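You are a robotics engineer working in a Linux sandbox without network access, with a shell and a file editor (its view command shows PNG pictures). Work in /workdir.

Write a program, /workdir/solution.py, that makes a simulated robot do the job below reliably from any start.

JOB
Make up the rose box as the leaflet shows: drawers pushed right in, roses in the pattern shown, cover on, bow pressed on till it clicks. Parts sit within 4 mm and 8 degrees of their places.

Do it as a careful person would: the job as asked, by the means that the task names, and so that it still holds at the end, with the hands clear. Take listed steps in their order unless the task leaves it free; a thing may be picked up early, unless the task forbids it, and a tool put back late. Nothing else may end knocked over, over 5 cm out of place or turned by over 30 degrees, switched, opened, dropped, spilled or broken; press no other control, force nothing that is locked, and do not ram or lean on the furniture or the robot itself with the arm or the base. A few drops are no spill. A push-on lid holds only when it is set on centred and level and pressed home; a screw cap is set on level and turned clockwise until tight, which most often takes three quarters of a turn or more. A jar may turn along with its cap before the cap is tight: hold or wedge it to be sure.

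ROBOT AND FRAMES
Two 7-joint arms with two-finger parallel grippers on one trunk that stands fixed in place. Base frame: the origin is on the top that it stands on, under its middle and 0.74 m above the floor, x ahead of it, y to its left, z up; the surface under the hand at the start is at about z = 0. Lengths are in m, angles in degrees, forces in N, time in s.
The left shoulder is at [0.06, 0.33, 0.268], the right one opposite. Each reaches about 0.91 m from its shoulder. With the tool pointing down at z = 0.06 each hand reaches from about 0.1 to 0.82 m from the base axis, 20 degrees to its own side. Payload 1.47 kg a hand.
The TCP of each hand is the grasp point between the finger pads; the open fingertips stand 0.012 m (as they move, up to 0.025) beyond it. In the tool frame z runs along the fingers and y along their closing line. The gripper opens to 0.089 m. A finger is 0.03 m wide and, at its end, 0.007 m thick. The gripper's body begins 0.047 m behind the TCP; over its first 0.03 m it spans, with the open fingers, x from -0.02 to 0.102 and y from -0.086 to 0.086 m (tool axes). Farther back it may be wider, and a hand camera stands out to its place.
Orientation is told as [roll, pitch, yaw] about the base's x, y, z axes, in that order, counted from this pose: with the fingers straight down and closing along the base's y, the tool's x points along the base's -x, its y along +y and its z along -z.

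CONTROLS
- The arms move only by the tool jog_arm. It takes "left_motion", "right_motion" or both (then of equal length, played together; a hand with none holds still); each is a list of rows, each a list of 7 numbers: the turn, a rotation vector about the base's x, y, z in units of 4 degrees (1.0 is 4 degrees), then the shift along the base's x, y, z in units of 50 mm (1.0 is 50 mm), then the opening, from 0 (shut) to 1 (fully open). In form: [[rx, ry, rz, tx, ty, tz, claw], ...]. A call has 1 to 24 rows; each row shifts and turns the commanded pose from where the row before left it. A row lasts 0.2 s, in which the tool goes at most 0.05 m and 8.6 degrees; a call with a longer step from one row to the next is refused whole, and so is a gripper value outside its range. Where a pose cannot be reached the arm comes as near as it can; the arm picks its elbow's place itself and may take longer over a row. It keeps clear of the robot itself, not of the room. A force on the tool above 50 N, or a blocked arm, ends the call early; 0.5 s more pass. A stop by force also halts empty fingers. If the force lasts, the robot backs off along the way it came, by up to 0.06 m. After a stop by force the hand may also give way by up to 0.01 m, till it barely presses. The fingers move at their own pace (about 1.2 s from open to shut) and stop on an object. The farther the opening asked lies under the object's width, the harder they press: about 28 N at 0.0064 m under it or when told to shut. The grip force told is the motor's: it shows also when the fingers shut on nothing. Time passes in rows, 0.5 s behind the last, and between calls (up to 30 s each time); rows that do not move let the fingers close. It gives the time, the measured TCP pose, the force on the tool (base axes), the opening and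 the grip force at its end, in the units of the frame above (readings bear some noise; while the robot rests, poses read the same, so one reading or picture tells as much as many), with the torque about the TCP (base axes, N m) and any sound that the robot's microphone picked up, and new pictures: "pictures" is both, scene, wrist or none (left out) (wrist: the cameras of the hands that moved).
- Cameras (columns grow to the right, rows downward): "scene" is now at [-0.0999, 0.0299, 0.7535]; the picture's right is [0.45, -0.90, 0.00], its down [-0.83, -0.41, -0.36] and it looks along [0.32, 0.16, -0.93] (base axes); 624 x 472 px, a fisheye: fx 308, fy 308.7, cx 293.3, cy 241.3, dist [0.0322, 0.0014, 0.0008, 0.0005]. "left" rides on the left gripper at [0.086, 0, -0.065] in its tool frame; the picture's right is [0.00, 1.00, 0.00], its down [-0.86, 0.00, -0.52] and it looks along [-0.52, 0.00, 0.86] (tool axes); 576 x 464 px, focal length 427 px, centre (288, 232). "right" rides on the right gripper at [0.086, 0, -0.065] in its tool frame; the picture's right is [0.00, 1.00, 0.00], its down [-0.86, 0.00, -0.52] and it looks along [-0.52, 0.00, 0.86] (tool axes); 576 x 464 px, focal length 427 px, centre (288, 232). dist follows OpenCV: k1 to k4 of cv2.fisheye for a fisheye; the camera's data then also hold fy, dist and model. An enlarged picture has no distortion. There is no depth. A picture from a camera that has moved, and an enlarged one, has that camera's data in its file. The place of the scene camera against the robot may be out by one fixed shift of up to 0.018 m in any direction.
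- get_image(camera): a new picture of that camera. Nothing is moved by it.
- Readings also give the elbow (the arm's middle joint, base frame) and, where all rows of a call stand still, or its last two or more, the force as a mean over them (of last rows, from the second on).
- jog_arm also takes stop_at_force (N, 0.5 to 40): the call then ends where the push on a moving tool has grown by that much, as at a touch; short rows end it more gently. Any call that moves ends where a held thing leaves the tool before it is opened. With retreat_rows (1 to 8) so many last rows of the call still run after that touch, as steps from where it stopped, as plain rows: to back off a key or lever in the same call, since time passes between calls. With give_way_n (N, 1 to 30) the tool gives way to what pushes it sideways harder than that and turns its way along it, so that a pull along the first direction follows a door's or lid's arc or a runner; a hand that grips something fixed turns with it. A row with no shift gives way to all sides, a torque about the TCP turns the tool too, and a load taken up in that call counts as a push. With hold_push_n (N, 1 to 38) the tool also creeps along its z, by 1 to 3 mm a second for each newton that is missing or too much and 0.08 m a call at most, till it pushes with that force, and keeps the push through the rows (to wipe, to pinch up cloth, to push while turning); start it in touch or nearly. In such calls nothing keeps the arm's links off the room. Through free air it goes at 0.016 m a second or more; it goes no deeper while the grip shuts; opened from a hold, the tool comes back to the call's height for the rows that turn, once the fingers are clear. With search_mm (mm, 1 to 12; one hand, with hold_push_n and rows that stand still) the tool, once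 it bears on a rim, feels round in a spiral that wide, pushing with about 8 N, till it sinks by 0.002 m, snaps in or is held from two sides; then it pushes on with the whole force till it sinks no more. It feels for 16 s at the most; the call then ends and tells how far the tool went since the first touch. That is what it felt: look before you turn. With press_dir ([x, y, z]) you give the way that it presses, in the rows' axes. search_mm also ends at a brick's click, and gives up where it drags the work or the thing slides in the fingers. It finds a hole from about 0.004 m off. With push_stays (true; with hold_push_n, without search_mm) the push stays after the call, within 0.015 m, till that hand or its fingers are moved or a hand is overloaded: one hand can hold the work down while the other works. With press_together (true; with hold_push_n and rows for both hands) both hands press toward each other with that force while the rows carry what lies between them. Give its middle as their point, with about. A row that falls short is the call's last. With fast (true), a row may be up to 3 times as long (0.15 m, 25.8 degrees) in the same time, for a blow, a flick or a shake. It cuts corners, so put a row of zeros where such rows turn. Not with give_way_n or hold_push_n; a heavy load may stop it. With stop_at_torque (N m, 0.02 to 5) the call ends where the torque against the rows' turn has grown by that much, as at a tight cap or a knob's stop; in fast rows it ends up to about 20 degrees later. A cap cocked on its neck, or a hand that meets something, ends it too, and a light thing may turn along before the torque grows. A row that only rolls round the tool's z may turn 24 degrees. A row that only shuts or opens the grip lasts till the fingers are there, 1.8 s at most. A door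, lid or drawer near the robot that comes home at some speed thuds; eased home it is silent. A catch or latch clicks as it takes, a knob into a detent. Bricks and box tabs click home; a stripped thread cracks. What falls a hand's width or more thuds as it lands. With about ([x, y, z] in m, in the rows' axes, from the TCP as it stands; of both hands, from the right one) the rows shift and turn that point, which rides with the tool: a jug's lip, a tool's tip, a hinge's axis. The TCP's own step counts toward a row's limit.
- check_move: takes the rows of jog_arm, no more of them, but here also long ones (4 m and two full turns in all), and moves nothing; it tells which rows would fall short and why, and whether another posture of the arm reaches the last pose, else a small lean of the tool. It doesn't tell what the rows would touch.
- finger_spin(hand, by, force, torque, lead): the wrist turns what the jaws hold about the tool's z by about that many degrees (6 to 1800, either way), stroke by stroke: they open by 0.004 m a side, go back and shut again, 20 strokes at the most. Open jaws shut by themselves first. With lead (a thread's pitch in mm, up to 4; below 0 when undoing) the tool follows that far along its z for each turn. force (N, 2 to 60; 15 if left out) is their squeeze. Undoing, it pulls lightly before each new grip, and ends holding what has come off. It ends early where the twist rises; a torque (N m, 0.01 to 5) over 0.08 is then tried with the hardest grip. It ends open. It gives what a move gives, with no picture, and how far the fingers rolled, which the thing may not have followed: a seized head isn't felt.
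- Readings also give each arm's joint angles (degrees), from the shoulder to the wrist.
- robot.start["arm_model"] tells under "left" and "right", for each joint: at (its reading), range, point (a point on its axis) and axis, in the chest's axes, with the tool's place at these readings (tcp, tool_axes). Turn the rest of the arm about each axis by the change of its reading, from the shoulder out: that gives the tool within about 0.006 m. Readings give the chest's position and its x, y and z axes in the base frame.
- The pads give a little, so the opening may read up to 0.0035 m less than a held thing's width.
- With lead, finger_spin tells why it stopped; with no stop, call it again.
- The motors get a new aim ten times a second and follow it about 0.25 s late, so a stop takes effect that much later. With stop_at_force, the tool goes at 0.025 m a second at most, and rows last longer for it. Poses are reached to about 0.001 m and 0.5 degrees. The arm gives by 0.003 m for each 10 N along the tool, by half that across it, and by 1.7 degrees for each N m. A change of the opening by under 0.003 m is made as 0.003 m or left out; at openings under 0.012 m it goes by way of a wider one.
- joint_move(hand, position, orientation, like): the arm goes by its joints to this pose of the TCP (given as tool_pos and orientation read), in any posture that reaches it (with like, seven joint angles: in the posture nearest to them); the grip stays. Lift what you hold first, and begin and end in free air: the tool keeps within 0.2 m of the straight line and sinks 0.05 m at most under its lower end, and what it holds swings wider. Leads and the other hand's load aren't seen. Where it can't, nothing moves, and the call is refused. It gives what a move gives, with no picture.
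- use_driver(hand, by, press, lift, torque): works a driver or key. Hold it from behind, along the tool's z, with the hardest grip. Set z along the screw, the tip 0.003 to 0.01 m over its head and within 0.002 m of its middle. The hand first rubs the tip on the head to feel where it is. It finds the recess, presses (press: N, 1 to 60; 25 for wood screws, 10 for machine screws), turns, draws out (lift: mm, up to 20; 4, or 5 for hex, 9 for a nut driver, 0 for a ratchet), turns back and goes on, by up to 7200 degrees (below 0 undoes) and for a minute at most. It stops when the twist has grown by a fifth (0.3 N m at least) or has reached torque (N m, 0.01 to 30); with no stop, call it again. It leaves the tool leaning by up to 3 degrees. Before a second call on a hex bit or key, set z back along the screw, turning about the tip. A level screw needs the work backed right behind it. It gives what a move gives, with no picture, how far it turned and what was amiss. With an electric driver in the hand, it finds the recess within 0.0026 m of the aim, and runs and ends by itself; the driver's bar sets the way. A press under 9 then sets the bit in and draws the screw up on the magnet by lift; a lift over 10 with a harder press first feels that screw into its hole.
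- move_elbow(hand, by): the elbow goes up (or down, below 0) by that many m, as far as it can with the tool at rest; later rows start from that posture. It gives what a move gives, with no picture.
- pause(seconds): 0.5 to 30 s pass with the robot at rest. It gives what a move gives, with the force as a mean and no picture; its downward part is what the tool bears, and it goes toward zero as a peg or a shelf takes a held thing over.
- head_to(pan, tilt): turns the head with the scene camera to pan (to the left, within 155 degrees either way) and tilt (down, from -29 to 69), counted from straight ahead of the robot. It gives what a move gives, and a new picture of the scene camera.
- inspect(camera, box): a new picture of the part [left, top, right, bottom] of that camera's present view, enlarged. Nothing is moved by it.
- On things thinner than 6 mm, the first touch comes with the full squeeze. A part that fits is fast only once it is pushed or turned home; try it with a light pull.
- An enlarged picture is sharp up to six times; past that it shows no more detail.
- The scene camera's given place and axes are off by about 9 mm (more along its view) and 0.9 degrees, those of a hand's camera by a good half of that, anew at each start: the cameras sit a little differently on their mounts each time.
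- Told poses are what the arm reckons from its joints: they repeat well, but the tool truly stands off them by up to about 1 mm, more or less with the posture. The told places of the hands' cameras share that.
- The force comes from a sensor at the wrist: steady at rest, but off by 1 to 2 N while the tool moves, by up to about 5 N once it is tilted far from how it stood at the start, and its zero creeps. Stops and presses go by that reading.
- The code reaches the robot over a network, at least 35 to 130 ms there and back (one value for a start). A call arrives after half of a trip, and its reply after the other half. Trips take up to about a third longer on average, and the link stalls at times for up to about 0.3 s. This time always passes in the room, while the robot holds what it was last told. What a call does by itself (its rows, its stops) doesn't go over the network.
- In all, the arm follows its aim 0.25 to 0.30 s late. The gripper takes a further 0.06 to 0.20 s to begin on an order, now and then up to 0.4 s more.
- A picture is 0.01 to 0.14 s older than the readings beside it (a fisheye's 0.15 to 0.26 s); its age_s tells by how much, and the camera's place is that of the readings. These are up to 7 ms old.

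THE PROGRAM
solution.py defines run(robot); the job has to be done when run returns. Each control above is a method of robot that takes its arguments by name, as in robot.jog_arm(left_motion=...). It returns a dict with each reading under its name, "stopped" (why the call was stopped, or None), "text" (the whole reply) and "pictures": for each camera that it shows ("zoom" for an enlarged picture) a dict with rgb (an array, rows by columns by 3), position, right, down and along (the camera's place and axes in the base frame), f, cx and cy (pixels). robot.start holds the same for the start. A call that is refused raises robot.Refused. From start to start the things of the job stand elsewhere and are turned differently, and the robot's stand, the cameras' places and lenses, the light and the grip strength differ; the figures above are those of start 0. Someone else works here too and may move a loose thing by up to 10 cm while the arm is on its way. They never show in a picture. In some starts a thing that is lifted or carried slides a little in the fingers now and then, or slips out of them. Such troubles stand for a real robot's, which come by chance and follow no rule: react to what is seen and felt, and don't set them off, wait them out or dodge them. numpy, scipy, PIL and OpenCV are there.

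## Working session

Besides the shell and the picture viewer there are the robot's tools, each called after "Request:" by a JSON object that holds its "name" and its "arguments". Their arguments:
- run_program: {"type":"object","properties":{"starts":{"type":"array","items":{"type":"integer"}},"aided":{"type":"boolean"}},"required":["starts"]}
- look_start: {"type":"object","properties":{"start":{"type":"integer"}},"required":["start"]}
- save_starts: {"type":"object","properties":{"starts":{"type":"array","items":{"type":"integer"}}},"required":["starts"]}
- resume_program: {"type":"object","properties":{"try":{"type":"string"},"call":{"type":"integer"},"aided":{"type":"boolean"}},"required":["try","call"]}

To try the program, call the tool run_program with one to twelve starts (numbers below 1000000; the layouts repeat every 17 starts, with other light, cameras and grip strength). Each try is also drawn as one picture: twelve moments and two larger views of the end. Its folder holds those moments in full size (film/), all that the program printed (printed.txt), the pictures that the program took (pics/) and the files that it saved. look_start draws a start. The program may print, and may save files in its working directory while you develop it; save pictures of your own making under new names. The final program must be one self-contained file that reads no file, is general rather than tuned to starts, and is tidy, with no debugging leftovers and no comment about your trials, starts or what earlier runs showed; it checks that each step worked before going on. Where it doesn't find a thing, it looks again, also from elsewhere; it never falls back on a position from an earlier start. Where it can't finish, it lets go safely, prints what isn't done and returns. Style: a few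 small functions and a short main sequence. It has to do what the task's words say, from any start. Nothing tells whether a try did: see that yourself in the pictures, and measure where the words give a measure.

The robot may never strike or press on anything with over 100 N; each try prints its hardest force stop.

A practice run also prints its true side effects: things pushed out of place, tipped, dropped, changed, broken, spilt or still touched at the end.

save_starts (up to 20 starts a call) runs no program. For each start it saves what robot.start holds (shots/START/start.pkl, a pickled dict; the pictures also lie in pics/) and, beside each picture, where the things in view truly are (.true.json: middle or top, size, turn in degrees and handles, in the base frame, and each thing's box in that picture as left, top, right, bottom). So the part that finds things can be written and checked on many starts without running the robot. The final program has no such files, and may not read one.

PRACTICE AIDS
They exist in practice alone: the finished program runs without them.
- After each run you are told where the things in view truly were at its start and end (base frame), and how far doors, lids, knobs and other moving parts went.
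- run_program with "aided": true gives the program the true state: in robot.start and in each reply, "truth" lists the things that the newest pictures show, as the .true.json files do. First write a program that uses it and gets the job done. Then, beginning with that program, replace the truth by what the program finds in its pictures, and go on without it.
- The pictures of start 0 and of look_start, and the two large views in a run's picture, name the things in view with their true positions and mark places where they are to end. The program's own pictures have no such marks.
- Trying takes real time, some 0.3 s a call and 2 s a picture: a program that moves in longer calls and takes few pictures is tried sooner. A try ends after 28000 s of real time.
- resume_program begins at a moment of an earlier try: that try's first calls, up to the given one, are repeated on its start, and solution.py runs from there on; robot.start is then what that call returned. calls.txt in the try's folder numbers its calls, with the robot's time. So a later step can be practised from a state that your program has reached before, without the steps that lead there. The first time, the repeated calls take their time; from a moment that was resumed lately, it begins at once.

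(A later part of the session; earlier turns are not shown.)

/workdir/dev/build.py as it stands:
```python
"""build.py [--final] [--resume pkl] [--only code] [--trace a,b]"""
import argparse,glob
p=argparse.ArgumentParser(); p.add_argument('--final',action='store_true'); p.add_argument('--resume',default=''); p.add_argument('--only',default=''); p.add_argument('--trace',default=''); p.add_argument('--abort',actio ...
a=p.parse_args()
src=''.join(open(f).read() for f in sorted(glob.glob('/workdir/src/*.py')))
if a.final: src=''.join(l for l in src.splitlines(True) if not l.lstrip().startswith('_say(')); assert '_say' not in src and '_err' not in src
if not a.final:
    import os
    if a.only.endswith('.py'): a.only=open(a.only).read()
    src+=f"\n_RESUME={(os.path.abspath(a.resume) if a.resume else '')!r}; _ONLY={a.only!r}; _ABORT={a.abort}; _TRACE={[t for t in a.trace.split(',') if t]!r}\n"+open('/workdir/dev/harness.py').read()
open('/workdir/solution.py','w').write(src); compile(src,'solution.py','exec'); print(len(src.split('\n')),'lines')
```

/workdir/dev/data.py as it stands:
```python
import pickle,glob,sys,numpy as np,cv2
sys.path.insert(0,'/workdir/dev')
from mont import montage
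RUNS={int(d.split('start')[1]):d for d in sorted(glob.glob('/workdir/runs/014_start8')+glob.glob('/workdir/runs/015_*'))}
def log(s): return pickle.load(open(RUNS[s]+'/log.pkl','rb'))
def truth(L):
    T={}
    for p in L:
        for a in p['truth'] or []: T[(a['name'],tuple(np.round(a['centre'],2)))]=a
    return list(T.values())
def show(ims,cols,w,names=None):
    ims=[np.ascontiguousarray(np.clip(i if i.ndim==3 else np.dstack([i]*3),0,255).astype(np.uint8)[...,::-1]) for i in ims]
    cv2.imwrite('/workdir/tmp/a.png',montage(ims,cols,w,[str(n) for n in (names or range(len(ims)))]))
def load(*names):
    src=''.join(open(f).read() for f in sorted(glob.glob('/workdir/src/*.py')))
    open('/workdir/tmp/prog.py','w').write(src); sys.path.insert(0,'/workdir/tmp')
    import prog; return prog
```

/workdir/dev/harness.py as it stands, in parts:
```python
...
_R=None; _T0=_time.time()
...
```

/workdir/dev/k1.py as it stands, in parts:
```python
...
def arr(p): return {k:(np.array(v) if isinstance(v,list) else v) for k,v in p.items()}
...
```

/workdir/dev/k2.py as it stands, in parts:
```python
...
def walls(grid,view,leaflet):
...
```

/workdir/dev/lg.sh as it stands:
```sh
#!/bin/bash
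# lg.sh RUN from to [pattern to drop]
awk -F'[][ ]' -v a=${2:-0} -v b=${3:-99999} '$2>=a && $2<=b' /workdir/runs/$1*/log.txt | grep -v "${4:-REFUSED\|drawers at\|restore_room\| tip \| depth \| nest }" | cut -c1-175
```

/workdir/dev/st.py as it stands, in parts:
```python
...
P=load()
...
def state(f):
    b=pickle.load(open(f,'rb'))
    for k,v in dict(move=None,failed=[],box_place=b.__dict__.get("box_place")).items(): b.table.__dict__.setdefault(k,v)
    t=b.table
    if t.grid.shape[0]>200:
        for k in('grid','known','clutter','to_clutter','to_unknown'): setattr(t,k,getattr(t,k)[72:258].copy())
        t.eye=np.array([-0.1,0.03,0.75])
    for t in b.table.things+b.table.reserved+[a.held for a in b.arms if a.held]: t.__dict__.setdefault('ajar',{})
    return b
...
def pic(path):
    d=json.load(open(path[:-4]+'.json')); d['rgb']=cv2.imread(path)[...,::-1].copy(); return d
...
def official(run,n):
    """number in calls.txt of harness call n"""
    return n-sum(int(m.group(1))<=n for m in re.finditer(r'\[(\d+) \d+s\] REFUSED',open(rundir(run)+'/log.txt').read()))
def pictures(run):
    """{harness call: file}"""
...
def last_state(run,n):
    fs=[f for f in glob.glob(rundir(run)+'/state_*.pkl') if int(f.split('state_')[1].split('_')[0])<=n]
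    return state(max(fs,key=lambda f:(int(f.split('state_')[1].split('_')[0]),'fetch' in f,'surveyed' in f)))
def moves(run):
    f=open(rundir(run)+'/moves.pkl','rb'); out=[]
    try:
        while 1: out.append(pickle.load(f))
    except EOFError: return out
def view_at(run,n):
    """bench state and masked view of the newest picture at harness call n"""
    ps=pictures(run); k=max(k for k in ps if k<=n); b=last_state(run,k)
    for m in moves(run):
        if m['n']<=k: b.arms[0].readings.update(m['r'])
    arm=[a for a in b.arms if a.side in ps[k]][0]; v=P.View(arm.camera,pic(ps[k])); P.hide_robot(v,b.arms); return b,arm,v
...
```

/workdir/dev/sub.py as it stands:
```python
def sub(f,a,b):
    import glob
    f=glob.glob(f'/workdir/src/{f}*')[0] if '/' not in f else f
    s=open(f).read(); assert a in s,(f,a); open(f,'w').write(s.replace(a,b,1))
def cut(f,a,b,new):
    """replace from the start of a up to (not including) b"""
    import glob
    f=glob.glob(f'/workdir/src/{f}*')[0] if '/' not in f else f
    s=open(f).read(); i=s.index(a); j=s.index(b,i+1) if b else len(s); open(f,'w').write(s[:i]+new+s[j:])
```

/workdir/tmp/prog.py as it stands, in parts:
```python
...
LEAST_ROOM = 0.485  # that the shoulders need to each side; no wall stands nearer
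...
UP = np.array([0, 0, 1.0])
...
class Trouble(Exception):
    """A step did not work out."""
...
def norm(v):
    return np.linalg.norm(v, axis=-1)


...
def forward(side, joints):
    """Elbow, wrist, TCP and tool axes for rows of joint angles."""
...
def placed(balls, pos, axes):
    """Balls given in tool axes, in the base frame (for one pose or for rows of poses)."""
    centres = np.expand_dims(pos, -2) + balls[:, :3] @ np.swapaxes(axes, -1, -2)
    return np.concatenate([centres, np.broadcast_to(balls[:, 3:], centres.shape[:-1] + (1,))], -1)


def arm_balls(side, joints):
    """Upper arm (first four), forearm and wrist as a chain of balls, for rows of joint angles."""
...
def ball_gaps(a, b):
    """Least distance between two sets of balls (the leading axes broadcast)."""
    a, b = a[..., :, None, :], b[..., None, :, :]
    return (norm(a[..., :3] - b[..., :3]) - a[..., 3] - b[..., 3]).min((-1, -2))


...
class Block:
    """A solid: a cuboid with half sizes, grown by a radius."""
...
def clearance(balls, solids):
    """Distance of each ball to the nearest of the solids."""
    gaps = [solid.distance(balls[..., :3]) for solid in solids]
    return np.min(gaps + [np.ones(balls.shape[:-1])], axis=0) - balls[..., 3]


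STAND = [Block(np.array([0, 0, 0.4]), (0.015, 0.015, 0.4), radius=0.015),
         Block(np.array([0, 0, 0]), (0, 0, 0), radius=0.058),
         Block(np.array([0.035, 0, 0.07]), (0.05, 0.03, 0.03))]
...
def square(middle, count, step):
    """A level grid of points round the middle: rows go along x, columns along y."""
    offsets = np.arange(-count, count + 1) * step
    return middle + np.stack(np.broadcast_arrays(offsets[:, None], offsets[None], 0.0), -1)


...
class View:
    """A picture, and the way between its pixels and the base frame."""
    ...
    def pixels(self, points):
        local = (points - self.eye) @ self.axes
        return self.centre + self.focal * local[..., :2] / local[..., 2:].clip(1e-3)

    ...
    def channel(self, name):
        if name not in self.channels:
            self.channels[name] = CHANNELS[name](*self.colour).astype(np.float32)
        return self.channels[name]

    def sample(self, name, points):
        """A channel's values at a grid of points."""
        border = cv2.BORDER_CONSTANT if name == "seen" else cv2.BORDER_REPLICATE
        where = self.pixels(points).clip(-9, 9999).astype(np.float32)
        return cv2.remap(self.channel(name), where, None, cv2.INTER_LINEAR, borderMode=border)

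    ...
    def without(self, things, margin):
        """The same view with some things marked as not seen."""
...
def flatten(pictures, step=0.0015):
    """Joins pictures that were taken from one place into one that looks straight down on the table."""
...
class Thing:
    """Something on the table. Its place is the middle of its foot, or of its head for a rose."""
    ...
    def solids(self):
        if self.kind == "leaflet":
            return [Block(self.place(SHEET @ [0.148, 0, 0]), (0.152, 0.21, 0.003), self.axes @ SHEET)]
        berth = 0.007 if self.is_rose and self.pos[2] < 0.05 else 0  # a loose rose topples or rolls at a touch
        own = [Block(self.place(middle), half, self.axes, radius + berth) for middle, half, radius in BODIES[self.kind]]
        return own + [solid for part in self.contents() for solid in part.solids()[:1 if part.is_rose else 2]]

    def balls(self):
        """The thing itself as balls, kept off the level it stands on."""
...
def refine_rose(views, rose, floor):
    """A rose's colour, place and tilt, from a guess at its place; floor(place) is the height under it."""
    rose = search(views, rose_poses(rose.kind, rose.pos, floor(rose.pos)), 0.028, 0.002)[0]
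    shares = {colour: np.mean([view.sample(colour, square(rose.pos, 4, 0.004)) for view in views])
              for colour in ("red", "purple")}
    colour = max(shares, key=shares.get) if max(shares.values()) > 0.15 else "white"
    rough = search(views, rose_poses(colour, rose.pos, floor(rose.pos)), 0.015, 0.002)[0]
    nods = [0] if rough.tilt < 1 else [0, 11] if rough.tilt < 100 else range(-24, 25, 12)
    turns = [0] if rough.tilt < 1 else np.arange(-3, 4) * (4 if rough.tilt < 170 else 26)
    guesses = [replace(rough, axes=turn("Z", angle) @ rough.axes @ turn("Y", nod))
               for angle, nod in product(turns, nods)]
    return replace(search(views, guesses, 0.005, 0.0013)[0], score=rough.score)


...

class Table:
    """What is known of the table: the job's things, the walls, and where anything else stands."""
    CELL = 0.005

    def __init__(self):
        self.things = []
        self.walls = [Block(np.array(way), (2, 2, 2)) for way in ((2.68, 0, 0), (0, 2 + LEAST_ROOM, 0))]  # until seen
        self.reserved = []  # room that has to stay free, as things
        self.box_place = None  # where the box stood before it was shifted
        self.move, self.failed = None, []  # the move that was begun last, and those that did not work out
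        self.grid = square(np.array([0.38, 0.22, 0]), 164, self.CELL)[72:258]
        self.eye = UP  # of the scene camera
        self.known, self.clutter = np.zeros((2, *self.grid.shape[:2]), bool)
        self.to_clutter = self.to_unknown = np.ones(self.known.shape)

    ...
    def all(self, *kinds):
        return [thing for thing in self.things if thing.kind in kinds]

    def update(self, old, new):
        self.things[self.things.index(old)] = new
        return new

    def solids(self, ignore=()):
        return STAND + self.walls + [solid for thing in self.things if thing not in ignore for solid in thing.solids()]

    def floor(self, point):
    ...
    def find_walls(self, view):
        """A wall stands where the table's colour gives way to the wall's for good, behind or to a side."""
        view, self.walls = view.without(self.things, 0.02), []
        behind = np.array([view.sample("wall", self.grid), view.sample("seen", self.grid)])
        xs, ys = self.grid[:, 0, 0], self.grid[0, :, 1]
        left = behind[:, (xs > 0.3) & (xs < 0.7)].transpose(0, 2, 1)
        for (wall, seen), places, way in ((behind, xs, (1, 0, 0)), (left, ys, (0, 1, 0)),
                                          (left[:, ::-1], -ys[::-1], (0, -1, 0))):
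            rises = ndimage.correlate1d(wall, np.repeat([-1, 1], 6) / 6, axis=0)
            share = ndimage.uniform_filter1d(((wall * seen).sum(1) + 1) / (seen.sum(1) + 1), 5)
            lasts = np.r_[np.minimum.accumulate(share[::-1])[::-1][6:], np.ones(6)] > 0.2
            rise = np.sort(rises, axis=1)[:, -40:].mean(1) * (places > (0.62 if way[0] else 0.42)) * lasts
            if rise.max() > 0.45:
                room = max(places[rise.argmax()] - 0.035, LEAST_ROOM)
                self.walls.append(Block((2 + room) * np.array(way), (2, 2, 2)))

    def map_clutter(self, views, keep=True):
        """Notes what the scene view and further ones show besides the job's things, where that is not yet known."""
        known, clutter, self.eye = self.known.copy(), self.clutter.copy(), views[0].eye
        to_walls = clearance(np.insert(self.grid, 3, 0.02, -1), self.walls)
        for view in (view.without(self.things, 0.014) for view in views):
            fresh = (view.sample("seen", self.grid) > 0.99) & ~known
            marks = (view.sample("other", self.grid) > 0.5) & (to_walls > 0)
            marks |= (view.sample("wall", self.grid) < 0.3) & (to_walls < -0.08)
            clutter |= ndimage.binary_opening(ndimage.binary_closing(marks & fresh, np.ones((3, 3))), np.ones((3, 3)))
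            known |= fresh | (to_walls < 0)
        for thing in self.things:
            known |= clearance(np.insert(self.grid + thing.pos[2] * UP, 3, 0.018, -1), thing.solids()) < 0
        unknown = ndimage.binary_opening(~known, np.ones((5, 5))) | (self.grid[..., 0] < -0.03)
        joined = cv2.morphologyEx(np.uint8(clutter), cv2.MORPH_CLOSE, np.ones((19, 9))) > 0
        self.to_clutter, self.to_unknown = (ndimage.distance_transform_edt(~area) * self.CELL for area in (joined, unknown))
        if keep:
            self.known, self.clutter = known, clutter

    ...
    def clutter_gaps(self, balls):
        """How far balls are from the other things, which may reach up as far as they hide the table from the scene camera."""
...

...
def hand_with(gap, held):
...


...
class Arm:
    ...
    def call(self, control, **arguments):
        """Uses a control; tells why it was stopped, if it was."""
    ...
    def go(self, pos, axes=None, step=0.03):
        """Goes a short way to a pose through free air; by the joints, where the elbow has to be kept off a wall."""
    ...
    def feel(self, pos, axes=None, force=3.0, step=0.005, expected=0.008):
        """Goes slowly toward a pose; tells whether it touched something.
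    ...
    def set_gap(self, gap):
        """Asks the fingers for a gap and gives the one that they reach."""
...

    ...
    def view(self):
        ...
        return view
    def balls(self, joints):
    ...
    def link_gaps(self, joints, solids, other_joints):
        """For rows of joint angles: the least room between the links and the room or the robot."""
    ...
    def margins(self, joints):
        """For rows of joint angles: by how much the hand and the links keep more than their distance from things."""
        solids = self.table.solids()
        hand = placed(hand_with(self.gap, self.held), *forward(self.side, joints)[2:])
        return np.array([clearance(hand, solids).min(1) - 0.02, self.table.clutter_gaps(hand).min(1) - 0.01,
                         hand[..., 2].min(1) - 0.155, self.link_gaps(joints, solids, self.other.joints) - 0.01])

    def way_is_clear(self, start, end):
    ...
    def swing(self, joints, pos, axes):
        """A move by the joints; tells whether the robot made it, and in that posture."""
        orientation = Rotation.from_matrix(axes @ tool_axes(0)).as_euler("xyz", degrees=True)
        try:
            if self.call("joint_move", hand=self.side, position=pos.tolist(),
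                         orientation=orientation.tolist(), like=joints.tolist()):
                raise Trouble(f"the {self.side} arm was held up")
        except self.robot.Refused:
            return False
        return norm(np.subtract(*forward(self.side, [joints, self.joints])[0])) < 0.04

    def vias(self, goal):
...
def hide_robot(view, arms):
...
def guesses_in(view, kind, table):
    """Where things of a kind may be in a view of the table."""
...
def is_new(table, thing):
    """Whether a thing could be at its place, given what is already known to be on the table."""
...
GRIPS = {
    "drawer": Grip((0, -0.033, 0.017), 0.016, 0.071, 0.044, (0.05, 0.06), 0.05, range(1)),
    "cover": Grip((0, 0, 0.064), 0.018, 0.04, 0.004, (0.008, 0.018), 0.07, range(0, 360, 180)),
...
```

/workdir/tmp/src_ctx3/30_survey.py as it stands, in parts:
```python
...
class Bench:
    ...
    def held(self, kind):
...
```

View /workdir/tmp/a.png

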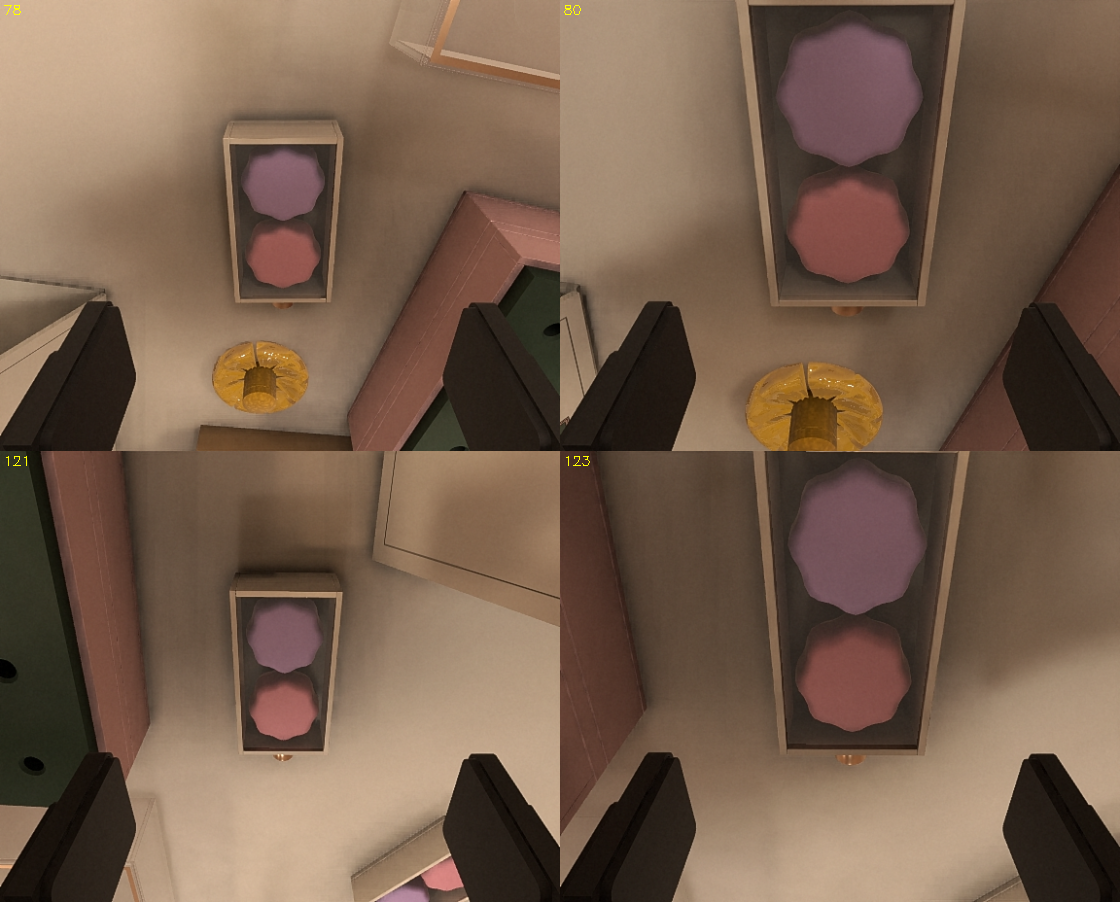

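```bash
cd /workdir; sed -n 1,200p dev/harness.py | tail -45; cat > dev/x1.py <<'E'
arm=bench.arms[0]
for g in (0.057,0.056,0.055,0.0545,0.054,0.0535,0.053):
    arm.set_gap(g); a=(arm.gap,arm.readings['right_grasp_force']); arm.call('pause',seconds=2); print('X',g,a,arm.gap,arm.readings['right_grasp_force'],arm.readings['right_ft_force'],'crack' in arm.readings['text'])
    arm.set_gap(0.071)
E
python3 dev/build.py --resume runs/031_start6/state_76_make_room.pkl --only dev/x1.py; cd dev; python3 -c "
from st import *
print(official('031_start6',82),official('031_start4',162))
for m in moves('031_start4'):
    if m['name']=='jog_arm' and 200<m['n']<554:
        s=m['side'];a=m['k'][s+'_motion'][-1][6]*.0888; r=m['r']
        k=(round(a,3),round(r[s+'_finger_gap']*500)/500)
        globals().setdefault('D',{}).setdefault(k,[]).append(r[s+'_grasp_force'])
for k in sorted(D): print(k,len(D[k]),min(D[k]),max(D[k]))
"; grep -o '"size": [^]]*]' /workdir/shots/6/pics/*scene*.true.json | head -3
```

```text
    for o in (bench,*bench.arms): o.robot=r
import sys as _sys, types as _ty
def _plain(b):
    m=_sys.modules.setdefault('prog',_ty.ModuleType('prog'))
    for c in (Bench,Table,Arm,Camera,Thing,Block,Move): c.__module__='prog'; setattr(m,c.__name__,c)
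    return b
def _drawers():
    b=[a for a in _R.last if a['name']=='rose box']
    if b:
        B=Thing('box',np.array(b[0]['centre']),turn('Z',b[0]['yaw'])); d=[B.local(np.array(a['centre'])) for a in _R.last if a['name']=='soap drawer']
        d=[round(float(1000*(p[1]+0.0375)),1) for p in d if abs(p[0])<0.06 and abs(p[1])<0.07]
        if d: _say('drawers at',d)
def _checkpoint(name):
    if name not in globals(): return
    f=globals()[name]
    def g(bench,*a,**k):
        _say(f'== {name}',*[_fmt(b) for b in a],f'real {_time.time()-_T0:.0f} cpu {_time.process_time():.0f}'); _save(bench,name); _drawers(); return f(bench,*a,**k)
    globals()[name]=g
_survey=survey
def survey(bench):
    _save(bench,'survey'); _survey(bench); t=bench.table
    _say('surveyed walls',[round(float(abs(w.centre).max()-2),2) for w in t.walls],'missing',{k:n-len(t.all(k)) for k,n in wanted(bench).items() if n!=len(t.all(k))},f'real {_time.time()-_T0:.0f}s')
    open('surveys.txt','a').write(' '.join(_err(x) for x in t.things)+'\n'); _save(bench,'surveyed')
for _n in _TRACE: _trace(_n)
for _n in ('fetch','make_room','restore_room'): _checkpoint(_n)
_run=run if 'run' in globals() else None
def run(robot):
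    global _R, Bench, survey
    _R=_Proxy(robot)
    if _RESUME:
        _plain(None); b=_pk.load(open(_RESUME,'rb')); _R.n=int(_RESUME.split('state_')[1].split('_')[0])
        for o in (b,*b.arms): o.robot=_R
        for w in b.table.walls[:0]: pass
        b.arms[0].readings.update({k:v for k,v in robot.start.items() if k!='pictures'})
        init=Bench.__init__; Bench.__init__=lambda s,r: s.__dict__.update(b.__dict__)
        real=survey
        def survey(bench):
            global survey
            survey=real
            if 'survey.pkl' in _RESUME: real(bench)
    if _ONLY: exec(_ONLY,{**globals(),'bench':Bench(_R)})
    else:
        try: _run(_R)
        except SystemExit: pass
    _say(f'END real {_time.time()-_T0:.0f}s cpu {_time.process_time():.0f}s',loud=True)
2215 lines
78 162
(0.0, 0.0) 6 20.6 21.5
(0.004, 0.014) 9 27.4 28.1
(0.008, 0.016) 3 19.0 21.5
(0.008, 0.02) 1 26.5 26.5
(0.008, 0.024) 3 27.4 28.6
(0.027, 0.03) 31 11.2 12.7
(0.027, 0.032) 37 11.0 13.7
(0.04, 0.04) 6 0.0 0.8
(0.042, 0.042) 36 0.0 0.2
(0.044, 0.056) 5 27.5 28.2
(0.045, 0.044) 3 0.0 0.1
(0.045, 0.046) 2 0.0 0.1
(0.047, 0.046) 13 0.0 0.2
(0.047, 0.048) 20 0.0 0.2
(0.067, 0.068) 2 0.0 0.1
(0.089, 0.088) 42 0.0 0.6
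(0.089, 0.09) 5 0.2 2.7
"size": [0.212, 0.162, 0.074]
"size": [0.056, 0.113, 0.029]
"size": [0.056, 0.113, 0.029]
```

Request:
{"name": "resume_program", "arguments": {"try": "runs/031_start6", "call": 78, "aided": true}}

```text
start 6: the program ran to its end; ended at 196 s after 21 calls; force stops 0; side effects: none; picture: runs/032_start6/film.png
truly, at the start (base frame, m): rose box middle [0.256, -0.053, 0.037], turned -93.0 degrees; soap drawer middle [0.43, -0.129, 0.015], turned -170.0 degrees; soap drawer middle [0.607, -0.296, 0.015], turned 141.0 degrees; soap rose middle [0.529, 0.236, 0.034], turned 149.0 degrees; soap rose middle [0.436, 0.163, 0.038], turned -87.0 degrees; soap rose middle [0.439, 0.105, 0.038], turned -87.0 degrees; soap rose middle [0.482, 0.311, 0.031], turned -17.0 degrees; soap rose middle [0.378, 0.16, 0.038], turned -87.0 degrees; soap rose middle [0.381, 0.103, 0.038], turned -87.0 degrees; soap rose middle [0.308, 0.4, 0.016], turned 3.0 degrees; soap rose middle [0.32, 0.158, 0.038], turned -87.0 degrees; soap rose middle [0.323, 0.1, 0.038], turned -87.0 degrees; soap rose middle [0.117, 0.226, 0.031], turned 178.0 degrees; soap rose middle [0.262, 0.155, 0.038], turned -87.0 degrees; soap rose middle [0.265, 0.097, 0.038], turned -87.0 degrees; clear cover middle [0.291, -0.309, 0.037], turned -1.0 degrees
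truly, at the end (base frame, m): rose box middle [0.256, -0.053, 0.037], turned -93.0 degrees; soap drawer middle [0.431, -0.129, 0.015], turned -170.0 degrees; soap drawer middle [0.607, -0.296, 0.015], turned 141.0 degrees; soap rose middle [0.454, 0.286, 0.031], turned 156.0 degrees; soap rose middle [0.436, 0.163, 0.038], turned -87.0 degrees; soap rose middle [0.439, 0.105, 0.038], turned -87.0 degrees; soap rose middle [0.482, 0.311, 0.031], turned -17.0 degrees; soap rose middle [0.378, 0.16, 0.038], turned -87.0 degrees; soap rose middle [0.381, 0.103, 0.038], turned -87.0 degrees; soap rose middle [0.308, 0.4, 0.016], turned 3.0 degrees; soap rose middle [0.32, 0.158, 0.038], turned -87.0 degrees; soap rose middle [0.323, 0.1, 0.038], turned -87.0 degrees; soap rose middle [0.117, 0.226, 0.031], turned 178.0 degrees; soap rose middle [0.262, 0.155, 0.038], turned -87.0 degrees; soap rose middle [0.265, 0.097, 0.038], turned -87.0 degrees; clear cover middle [0.291, -0.309, 0.037], turned -1.0 degrees
X 0.057 (0.0569, 0.0) 0.0569 0.0 [0.2, 0.2, 0.3] False
X 0.056 (0.0562, 0.5) 0.0562 0.5 [0.0, -0.1, 0.2] False
X 0.055 (0.0562, 2.2) 0.0562 1.6 [0.0, -0.1, 0.7] False
X 0.0545 (0.0558, 2.4) 0.0558 3.0 [-0.1, 0.3, 0.3] False
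X 0.054 (0.0558, 4.3) 0.0558 4.3 [0.3, 0.2, 1.0] False
X 0.0535 (0.0558, 5.0) 0.0558 5.3 [0.1, 0.0, 0.8] False
X 0.053 (0.0558, 5.6) 0.0558 5.6 [0.3, 0.1, 0.7] False
[97] END real 117s cpu 0s
```

```bash
cd /workdir; cat > dev/x1.py <<'E'
arm=bench.arms[0]
p0,a0=arm.pos,arm.axes
def tr():
    arm.view(); d=min((a for a in _R.last if a['name']=='soap drawer'),key=lambda a:norm(np.array(a['centre'])-arm.pos)); return ((np.array(d['centre'])-arm.pos)@arm.axes*1000).round(1)
for g in (0.052,0.0505,0.049):
    arm.set_gap(g); t0=tr(); arm.go(p0+0.05*UP,a0,step=0.012); arm.go(p0+0.12*UP,a0); t1=tr()
    arm.call('joint_move',hand='right',position=[0.4,-0.3,0.25],orientation=[0,0,-60]); arm.call('joint_move',hand='right',position=(p0+0.12*UP).tolist(),orientation=[0,0,99.9],like=[-11,2,43,134,-2,44,113]); t2=tr()
    print('X',g,arm.gap,arm.readings['right_grasp_force'],t0,t1,t2)
    arm.feel(p0-0.002*UP,a0); arm.set_gap(0.071); arm.go(p0,a0)
E
python3 dev/build.py --resume runs/031_start6/state_76_make_room.pkl --only dev/x1.py; cd dev; python3 - <<'E'
from st import *
import os
for d in sorted(glob.glob('/workdir/runs/0*')):
    run=os.path.basename(d)
    if not os.path.exists(d+'/moves.pkl'): continue
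    D={}
    for m in moves(run):
        if m['name']=='jog_arm':
            s=m['side'];a=round(m['k'][s+'_motion'][-1][6]*.0888,4); r=m['r']
            if a in(0.004,0.008,0.0266): D.setdefault(a,[]).append(r[s+'_finger_gap']*1000)
    if 0.004 in D: print(run,'cover',min(D[0.004]),max(D[0.004]),'bow',np.round(D.get(0.008,[]),1)[:12],'rose',np.percentile(D.get(0.0266,[0]),[5,50,95]).round(1))
E
```

```text
2215 lines
022_start2 cover 14.0 14.0 bow [] rose [31.3 31.3 31.4]
023_start2 cover 14.0 14.0 bow [] rose [0. 0. 0.]
024_start2 cover 14.0 14.0 bow [] rose [0. 0. 0.]
025_start2 cover 14.0 14.0 bow [17.7 16.1 16.1 19.6 23.7 23.7] rose [0. 0. 0.]
026_start2 cover 3.2 14.0 bow [17.3 16.1 16.1 19.6 23.7 23.7] rose [30.8 31.3 31.3]
027_start0 cover 14.1 14.1 bow [] rose [0. 0. 0.]
027_start1 cover 13.899999999999999 13.899999999999999 bow [] rose [0. 0. 0.]
028_start0 cover 14.1 14.1 bow [] rose [30. 30. 30.]
028_start1 cover 13.899999999999999 13.899999999999999 bow [16.7 16.1 16.1 20.1 23.9 23.9 23.9] rose [31.3 31.6 31.9]
028_start5 cover 14.1 14.1 bow [17.1 15.9 15.9 15.9 15.6 15.6 15.6 18.9 24.  23.7 23.7 23.7] rose [30.3 31.2 31.5]
029_start0 cover 14.1 14.1 bow [] rose [30.3 30.9 30.9]
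030_start7 cover 13.899999999999999 13.899999999999999 bow [] rose [0. 0. 0.]
030_start8 cover 13.5 14.0 bow [] rose [0. 0. 0.]
031_start4 cover 13.899999999999999 13.899999999999999 bow [16.3 15.6 15.6 15.6 16.3 16.  16.  20.1 24.1 24.1 24.1] rose [30.9 31.3 31.6]
031_start8 cover 14.0 14.0 bow [] rose [30.4 31.2 32. ]
```

Request:
{"name": "resume_program", "arguments": {"try": "runs/031_start6", "call": 78, "aided": true}}

```text
start 6: the program ran to its end; ended at 228 s after 36 calls; force stops 0; side effects: none; picture: runs/033_start6/film.png
truly, at the start (base frame, m): rose box middle [0.256, -0.053, 0.037], turned -93.0 degrees; soap drawer middle [0.43, -0.129, 0.015], turned -170.0 degrees; soap drawer middle [0.607, -0.296, 0.015], turned 141.0 degrees; soap rose middle [0.529, 0.236, 0.034], turned 149.0 degrees; soap rose middle [0.436, 0.163, 0.038], turned -87.0 degrees; soap rose middle [0.439, 0.105, 0.038], turned -87.0 degrees; soap rose middle [0.482, 0.311, 0.031], turned -17.0 degrees; soap rose middle [0.378, 0.16, 0.038], turned -87.0 degrees; soap rose middle [0.381, 0.103, 0.038], turned -87.0 degrees; soap rose middle [0.308, 0.4, 0.016], turned 3.0 degrees; soap rose middle [0.32, 0.158, 0.038], turned -87.0 degrees; soap rose middle [0.323, 0.1, 0.038], turned -87.0 degrees; soap rose middle [0.117, 0.226, 0.031], turned 178.0 degrees; soap rose middle [0.262, 0.155, 0.038], turned -87.0 degrees; soap rose middle [0.265, 0.097, 0.038], turned -87.0 degrees; clear cover middle [0.291, -0.309, 0.037], turned -1.0 degrees
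truly, at the end (base frame, m): rose box middle [0.256, -0.053, 0.037], turned -93.0 degrees; soap drawer middle [0.431, -0.13, 0.015], turned -170.0 degrees; soap drawer middle [0.607, -0.296, 0.015], turned 141.0 degrees; soap rose middle [0.454, 0.286, 0.031], turned 156.0 degrees; soap rose middle [0.436, 0.163, 0.038], turned -87.0 degrees; soap rose middle [0.439, 0.105, 0.038], turned -87.0 degrees; soap rose middle [0.482, 0.311, 0.031], turned -17.0 degrees; soap rose middle [0.378, 0.16, 0.038], turned -87.0 degrees; soap rose middle [0.381, 0.103, 0.038], turned -87.0 degrees; soap rose middle [0.308, 0.4, 0.016], turned 3.0 degrees; soap rose middle [0.32, 0.158, 0.038], turned -87.0 degrees; soap rose middle [0.323, 0.1, 0.038], turned -87.0 degrees; soap rose middle [0.117, 0.226, 0.031], turned 178.0 degrees; soap rose middle [0.262, 0.155, 0.038], turned -87.0 degrees; soap rose middle [0.265, 0.097, 0.038], turned -87.0 degrees; clear cover middle [0.291, -0.309, 0.037], turned -1.0 degrees
X 0.052 0.0554 10.5 [25.4 -0.5 18.3] [25.7 -0.1 18.9] [25.4 -0.4 18.4]
X 0.0505 0.0554 13.1 [26.5  0.  17.2] [27.   0.5 17.9] [26.6 -0.4 17.7]
X 0.049 0.055 15.8 [26.7 -0.1 17.6] [27.  -0.5 17.8] [27.   0.2 17.2]
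[112] END real 69s cpu 1s
```

```bash
cd /workdir; dev/lg.sh 031_start6 186 760 "REFUSED\|drawers at\|restore_room\| tip \| depth \| nest \| planted\|== fetch\| hover " | cut -c1-150| head -50; cat dev/why.py; sed -n 1,3p runs/031_start6/surveys.txt | tr ' ' '\n' | grep -A2 "^red" | tr '\n' ' '
```

```text
[206 366s] plan red(0.306,0.386,0.019 y-92 t80 s0.65)<-1.6,0.4 t80> left 0 3.3 150
[224 397s] plan red(0.480,0.311,0.046 y0 s0.85)<-1.8,-0.0 t0> left 3 1.3 180
[244 425s] plan purple(0.264,0.097,0.053 y0 s0.80)<-1.0,0.2 t0> left 2 0.9 180
[262 448s] plan white(0.261,0.155,0.053 y0 s0.79)<-1.1,0.3 t0> left 1 1.8 180
[280 473s] plan purple(0.322,0.100,0.053 y0 s0.86)<-0.9,0.0 t0> left 5 1.0 180
[298 496s] plan white(0.320,0.158,0.053 y0 s0.86)<-0.1,0.3 t0> left 4 1.2 180
[316 520s] plan white(0.378,0.160,0.053 y0 s0.85)<0.1,-0.7 t0> left 7 0.9 180
[334 543s] set aside red(0.122,0.245,0.019 y180 t80 s0.72)<19.4,19.4 t0> left [0.41 0.01 0.02] 10.7 80
[337 580s] TROUBLE a red rose is not where it was | hover:1462 < take:1467 < set_aside:1544 < <genexpr>:2021
[395 678s] surveyed walls [0.71, 0.48] missing {'red': 1} real 804s
[395 678s] nudge red(0.116,0.227,0.046 y0 s0.95)<-1.2,1.1 t0> [0.035 0.02  0.   ] 6
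[400 702s] TROUBLE a red rose had to be worked free | work_free:1972 < fetch:2022 < complete:2038
[446 785s] surveyed walls [0.71, 0.48] missing {'red': 2} real 911s
[446 785s] TROUBLE no red rose is to be seen | fetch:2009 < complete:2038 < assemble:2051
[499 874s] surveyed walls [0.71, 0.48] missing {'red': 2} real 992s
[499 874s] TROUBLE no red rose is to be seen | fetch:2009 < complete:2038 < assemble:2051
[545 949s] surveyed walls [0.71, 0.48] missing {'red': 1} real 1065s
[545 949s] set aside red(0.180,0.319,0.019 y-154 t180 s0.77)<-1.2,0.7 t180> right [0.43 0.01 0.02] 9.2 60
[561 1009s] plan red(0.430,0.010,0.020 y135 t100 s0.00)<-2.3,1.3 t100> right 6 3.1 140
[581 1035s] plan purple(0.379,0.104,0.053 y0 s0.96)<-0.5,1.1 t0> left 8 1.2 180
[599 1059s] plan purple(0.437,0.107,0.053 y0 s0.89)<-1.7,2.5 t0> left 11 1.1 180
[617 1083s] plan white(0.434,0.165,0.053 y0 s0.85)<-1.6,1.9 t0> left 10 0.9 180
[635 1107s] TROUBLE no red rose is to be seen | fetch:2009 < complete:2038 < assemble:2051
[686 1196s] surveyed walls [0.71, 0.48] missing {'red': 1} real 1371s
[686 1196s] TROUBLE no red rose is to be seen | fetch:2009 < complete:2038 < assemble:2051
[733 1280s] surveyed walls [0.71, 0.48] missing {'red': 1} real 1435s
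[733 1280s] TROUBLE no red rose is to be seen | fetch:2009 < complete:2038 < assemble:2051
from st import *
def explain(move,ignore):
    t=move.arm.table; solids=t.solids(ignore)
    if not all(P.norm(pos - P.SHOULDER[move.arm.side]) < 0.88 for pos,_ in move.poses): return np.inf,'far'
    c=P.closeness(move,solids)
    if c+move.cost>=P.WORST_COST:
        hands=[P.hand_with(move.gap, move.held)] * max(len(move.poses) - 1, 1) + [P.hand_balls(move.gap)]
        balls=np.concatenate([P.placed(h,*p) for h,p in zip(hands,move.poses)])
        obs={'table':(balls[:,2]-balls[:,3]+0.003).min(),'wall':P.clearance(balls,t.walls).min(),'stand':P.clearance(balls,P.STAND).min()}
        for th in t.things:
            if th not in ignore: obs[th.kind]=min(obs.get(th.kind,1),P.clearance(balls,th.solids()).min())
        k=min(obs,key=obs.get); return np.inf,(k if obs[k]<0.003 else 'clutter')
    for i,p in enumerate(move.poses):
        q=P.inverse(move.arm.side,*p)
        if not len(q): return np.inf,f'ik{i}'
        if not np.isfinite(move.arm.posture_cost(q,solids).min()):
            return np.inf,f'links{i}'+('W' if np.isfinite(move.arm.posture_cost(q,[s for s in solids if s not in t.walls]).min()) else '')
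    pc=move.arm.choose_postures(move,solids)
    return move.cost+c+pc,('ok' if move.cost+c+pc<P.WORST_COST else 'drift' if not np.isfinite(pc) else 'dear')
from collections import Counter
def summary(moves,ignore):
    r=[explain(m,ignore) for m in moves]
    return (round(min(x[0] for x in r),1),dict(Counter(x[1] for x in r))) if r else None
def why(b,th,seats=None):
    seats=seats or P.seats_for(th,b.table.box.open_seats(range(16)))[:1]
    for arm in b.arms:
        for c,held in P.holds(th):
            tk=summary(P.take_moves(arm,held,th),[th])
            st_=summary([m for s in seats for m in P.seat_moves(arm,held,s)],[th]) if tk else None
            if tk and (np.isfinite(tk[0]) or '-v' in sys.argv and st_): print(arm.side[0],round(np.degrees(np.arctan2(held.axes[0,2],-held.axes[2,2]))),'take',float(tk[0]),tk[1],'seat',st_ and float(st_[0]))
if __name__=='__main__':
    run,n=sys.argv[1].split(':'); b=last_state(run,int(n)); xy=np.array(eval(sys.argv[2]))
    th=min(b.table.things,key=lambda t:P.norm(t.pos[:2]-xy)); print(th.kind,th.pos.round(3),round(th.tilt),round(P.heading(th.axes[:,2 if th.is_rose else 0])))
    why(b,th)
red(0.306,0.386,0.019 y-92 t80 -- red(0.480,0.311,0.046 y0 s0.85)<-1.8,-0.0 -- red(0.122,0.245,0.019 y180 t80 -- red(0.116,0.227,0.046 y0 s0.95)<-1.2,1.1 
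```

```bash
cd /workdir/dev; cat > m4.py <<'E'
from k1 import *
run='031_start6'; ps=pictures(run); ks=[k for k in ps if 'zoom' in ps[k] and k>640][:3]
b=last_state(run,687)
for m in moves(run):
    if m['n']<=ks[0]: b.arms[0].readings.update(m['r'])
v=P.View(b.camera,P.flatten([arr(pic(ps[k])) for k in ks])); P.hide_robot(v,b.arms)
for g in P.guesses_in(v,'red',b.table): print(g.pos.round(3),round(g.tilt),round(g.score,2),P.is_new(b.table,g))
im=v.picture['rgb'].copy(); im[v.channel('seen')<0.5]//=2
later=[k for k in ps if ks[-1]<k<687]; print(later)
ims=[im[::-1,::-1][60:560,250:850].copy()]
for k in later:
    _,arm,w=view_at(run,k); px=w.pixels(np.array([0.454,0.286,0.046]))
    if (px>0).all() and (px<[576,464]).all():
        r=P.refine_rose([w],P.Thing('red',np.array([0.454,0.286,0.046])),b.table.floor); print(k,px.round(),r.kind,r.pos.round(3),round(r.tilt),round(r.score,2),w.eye.round(2))
        i2=w.picture['rgb'].copy(); i2[w.channel('seen')<0.5]//=2; ims.append(i2)
show(ims[:4],2,500)
E
python3 m4.py
```

```text
[0.447 0.286 0.019] 180 0.83 True
[0.34  0.012 0.046] 0 0.9 False
[ 0.275 -0.093  0.046] 0 0.88 False
[ 0.323 -0.153  0.046] 0 0.82 True
[0.367 0.019 0.019] 80 0.34 True
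[ 0.375 -0.44   0.019] 180 0.26 True
[ 0.301 -0.08   0.019] 80 0.29 False
[645, 647, 649, 651, 653, 655, 658, 661, 663, 667, 671, 673, 676, 679, 681, 684, 686]
647 [362. 440.] red [0.449 0.286 0.019] 180 0.85 [0.34 0.16 0.35]
658 [306. 225.] white [0.456 0.29  0.019] 156 0.41 [0.44 0.29 0.27]
673 [ 34. 286.] red [0.456 0.282 0.019] 180 0.88 [0.57 0.06 0.41]
676 [182.  47.] red [0.453 0.286 0.019] 180 0.79 [0.39 0.31 0.38]
```

View /workdir/tmp/a.png

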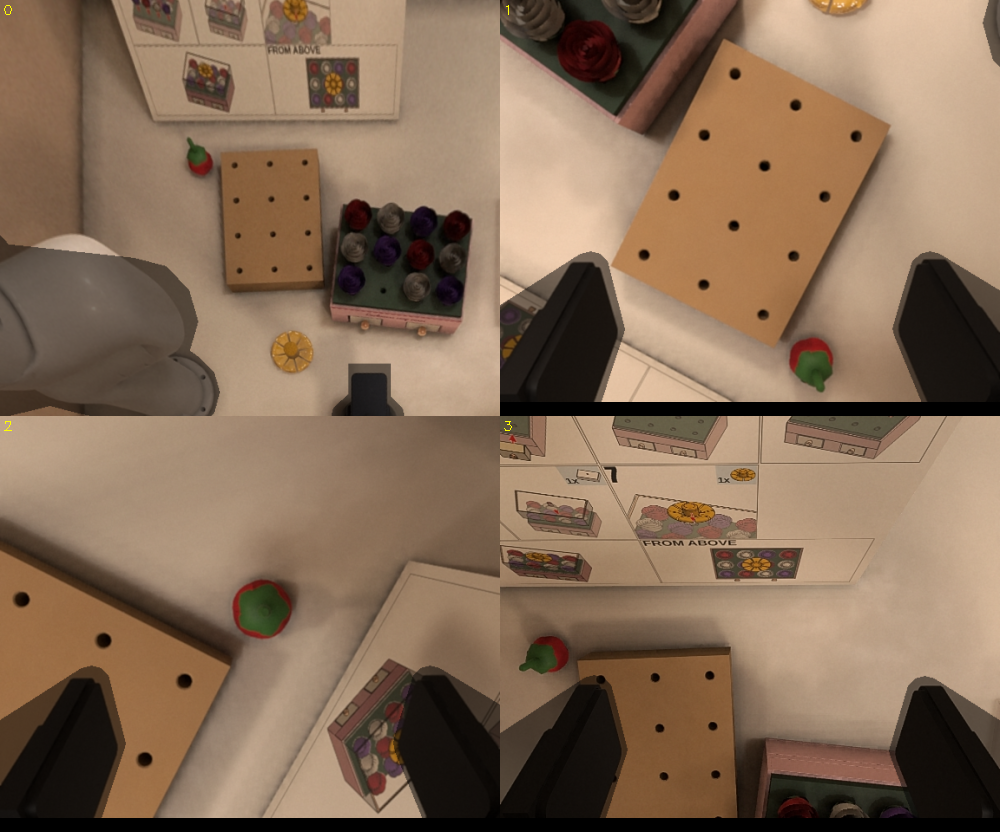

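```bash
cd /workdir/dev; cat > ed.py <<'E'
from sub import *
sub('16','''    shares = {colour: np.mean([view.sample(colour, square(rose.pos, 4, 0.004)) for view in views])
              for colour in ("red", "purple")}
    colour = max(shares, key=shares.get) if max(shares.values()) > 0.15 else "white"
''','''    red, purple, green = (np.mean([view.sample(name, square(rose.pos, 8, 0.002)) for view in views])
                          for name in ("red", "purple", "green"))
    colour = "white" if max(red, purple) < 0.15 * (1 - green) else "red" if red > purple else "purple"
''')
sub('17','''        self.walls = [Block(np.array(way), (2, 2, 2)) for way in ((2.68, 0, 0), (0, 2 + LEAST_ROOM, 0))]  # until seen
''','''        self.walls = [wall((1, 0, 0), 0.68), wall((0, 1, 0), LEAST_ROOM), wall((0, -1, 0), 2)]  # until they are seen
        self.struck = []  # places where a hand has met something unseen
''')
sub('17','''class Table:''','''def wall(way, room):
    return Block((2 + room) * np.array(way), (2, 2, 2))


class Table:''')
sub('17','''        return STAND + self.walls + [solid for thing in self.things if thing not in ignore for solid in thing.solids()]
''','''        things = [solid for thing in self.things if thing not in ignore for solid in thing.solids()]
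        return STAND + self.walls + self.struck + things
''')
cut('17','''        view, self.walls = view.without''','''    def map_clutter''','''        view, xs, ys = view.without(self.things, 0.02), self.grid[:, 0, 0], self.grid[0, :, 1]
        behind = np.array([view.sample("wall", self.grid), view.sample("seen", self.grid)])
        left = behind[:, (xs > -0.02) & (xs < 0.72)].transpose(0, 2, 1)
        sides = (behind, xs, (1, 0, 0)), (left, ys, (0, 1, 0)), (left[:, ::-1], -ys[::-1], (0, -1, 0))
        for i, ((colour, seen), places, way) in enumerate(sides):
            shown = ndimage.minimum_filter1d(seen, 12, axis=0) > 0.9
            rises = ndimage.correlate1d(colour, np.repeat([-1, 1], 6) / 6, axis=0) * shown
            share = ndimage.uniform_filter1d(((colour * seen).sum(1) + 1) / (seen.sum(1) + 1), 5)
            lasts = np.r_[np.minimum.accumulate(share[::-1])[::-1][6:], np.ones(6)] > 0.35
            rise = rises.sum(1) / (shown.sum(1) + 10) * (places > (0.62 if way[0] else 0.42)) * lasts
            if rise.max() > 0.18:
                self.walls[i] = wall(way, max(places[rise.argmax()] - 0.035, LEAST_ROOM))

''')
sub('20','''        solids = self.table.solids()
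        hand = placed(hand_with(self.gap, self.held), *forward(self.side, joints)[2:])
        return np.array([clearance(hand, solids).min(1) - 0.02, self.table.clutter_gaps(hand).min(1) - 0.01,
                         hand[..., 2].min(1) - 0.155, self.link_gaps(joints, solids, self.other.joints) - 0.01])
''','''        solids, poses = self.table.solids(), forward(self.side, joints)[2:]
        hand = placed(hand_with(self.gap, self.held), *poses)
        load = placed(self.held.balls() if self.held else np.zeros((1, 4)), *poses)
        return np.array([clearance(hand, solids).min(1) - 0.02, self.table.clutter_gaps(hand).min(1) - 0.01,
                         hand[..., 2].min(1) - 0.155, self.link_gaps(joints, solids, self.other.joints) - 0.01,
                         ball_gaps(load, arm_balls(self.side, joints)[:, :4]) - 0.04,
                         ball_gaps(load, self.other.balls(self.other.joints)) - 0.04])
''')
sub('20','''        try:
            if self.call("joint_move", hand=self.side, position=pos.tolist(),
                         orientation=orientation.tolist(), like=joints.tolist()):
                raise Trouble(f"the {self.side} arm was held up")
        except self.robot.Refused:
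            return False
''','''        try:
            stopped = self.call("joint_move", hand=self.side, position=pos.tolist(),
                                orientation=orientation.tolist(), like=joints.tolist())
        except self.robot.Refused:
            return False
        if stopped:
            if "force" in stopped:
                self.table.struck.append(Block(self.pos - 0.1 * self.axes[:, 2], (0, 0, 0), radius=0.05))
            raise Trouble(f"the {self.side} arm was held up")
''')
sub('40','''0.071, 0.044, (0.05, 0.06)''','''0.071, 0.0515, (0.0535, 0.06)''')
sub('st.py' if 0 else '/workdir/dev/st.py','dict(move=None,','dict(struck=[],move=None,')
sub('/workdir/dev/st.py','''    if t.grid.shape[0]>200:''','''    while len(t.walls)<3: t.walls.append(P.wall(((1,0,0),(0,1,0),(0,-1,0))[len(t.walls)],2))
    if t.grid.shape[0]>200:''')
E
python3 ed.py; cd ..; python3 dev/build.py --abort; cd dev; python3 m4.py | tail -4; timeout 500 python3 k1.py
```

```text
2226 lines
647 [362. 440.] red [0.449 0.286 0.019] 180 0.85 [0.34 0.16 0.35]
658 [306. 225.] red [0.452 0.286 0.019] 180 0.78 [0.44 0.29 0.27]
673 [ 34. 286.] red [0.456 0.282 0.019] 180 0.88 [0.57 0.06 0.41]
676 [182.  47.] red [0.453 0.286 0.019] 180 0.79 [0.39 0.31 0.38]
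0 027:[0.71, 0.48, 2.0] 028:[0.71, 0.48, 2.0] 029:[0.71, 0.48, 2.0]
1 027:[0.71, 0.48, 2.0] 028:[0.71, 0.48, 2.0]
2 026:[0.71, 0.48, 2.0]
3 026:[0.72, 0.48, 2.0] 027:[0.71, 0.48, 2.0]
4 029:[0.72, 0.66, 2.0] 030:[0.71, 0.66, 2.0] 031:[0.71, 0.66, 2.0]
5 028:[0.71, 0.86, 2.0]
6 029:[0.71, 0.48, 2.0] 030:[0.71, 0.48, 2.0] 031:[0.71, 0.48, 2.0]
7 030:[0.71, 0.85, 2.0]
8 030:[0.71, 0.86, 2.0] 031:[0.71, 0.86, 2.0]
9 027:[0.72, 0.48, 2.0] 028:[0.71, 0.48, 2.0] 029:[0.71, 0.48, 2.0]
10
11
12
13
14
15
16
```

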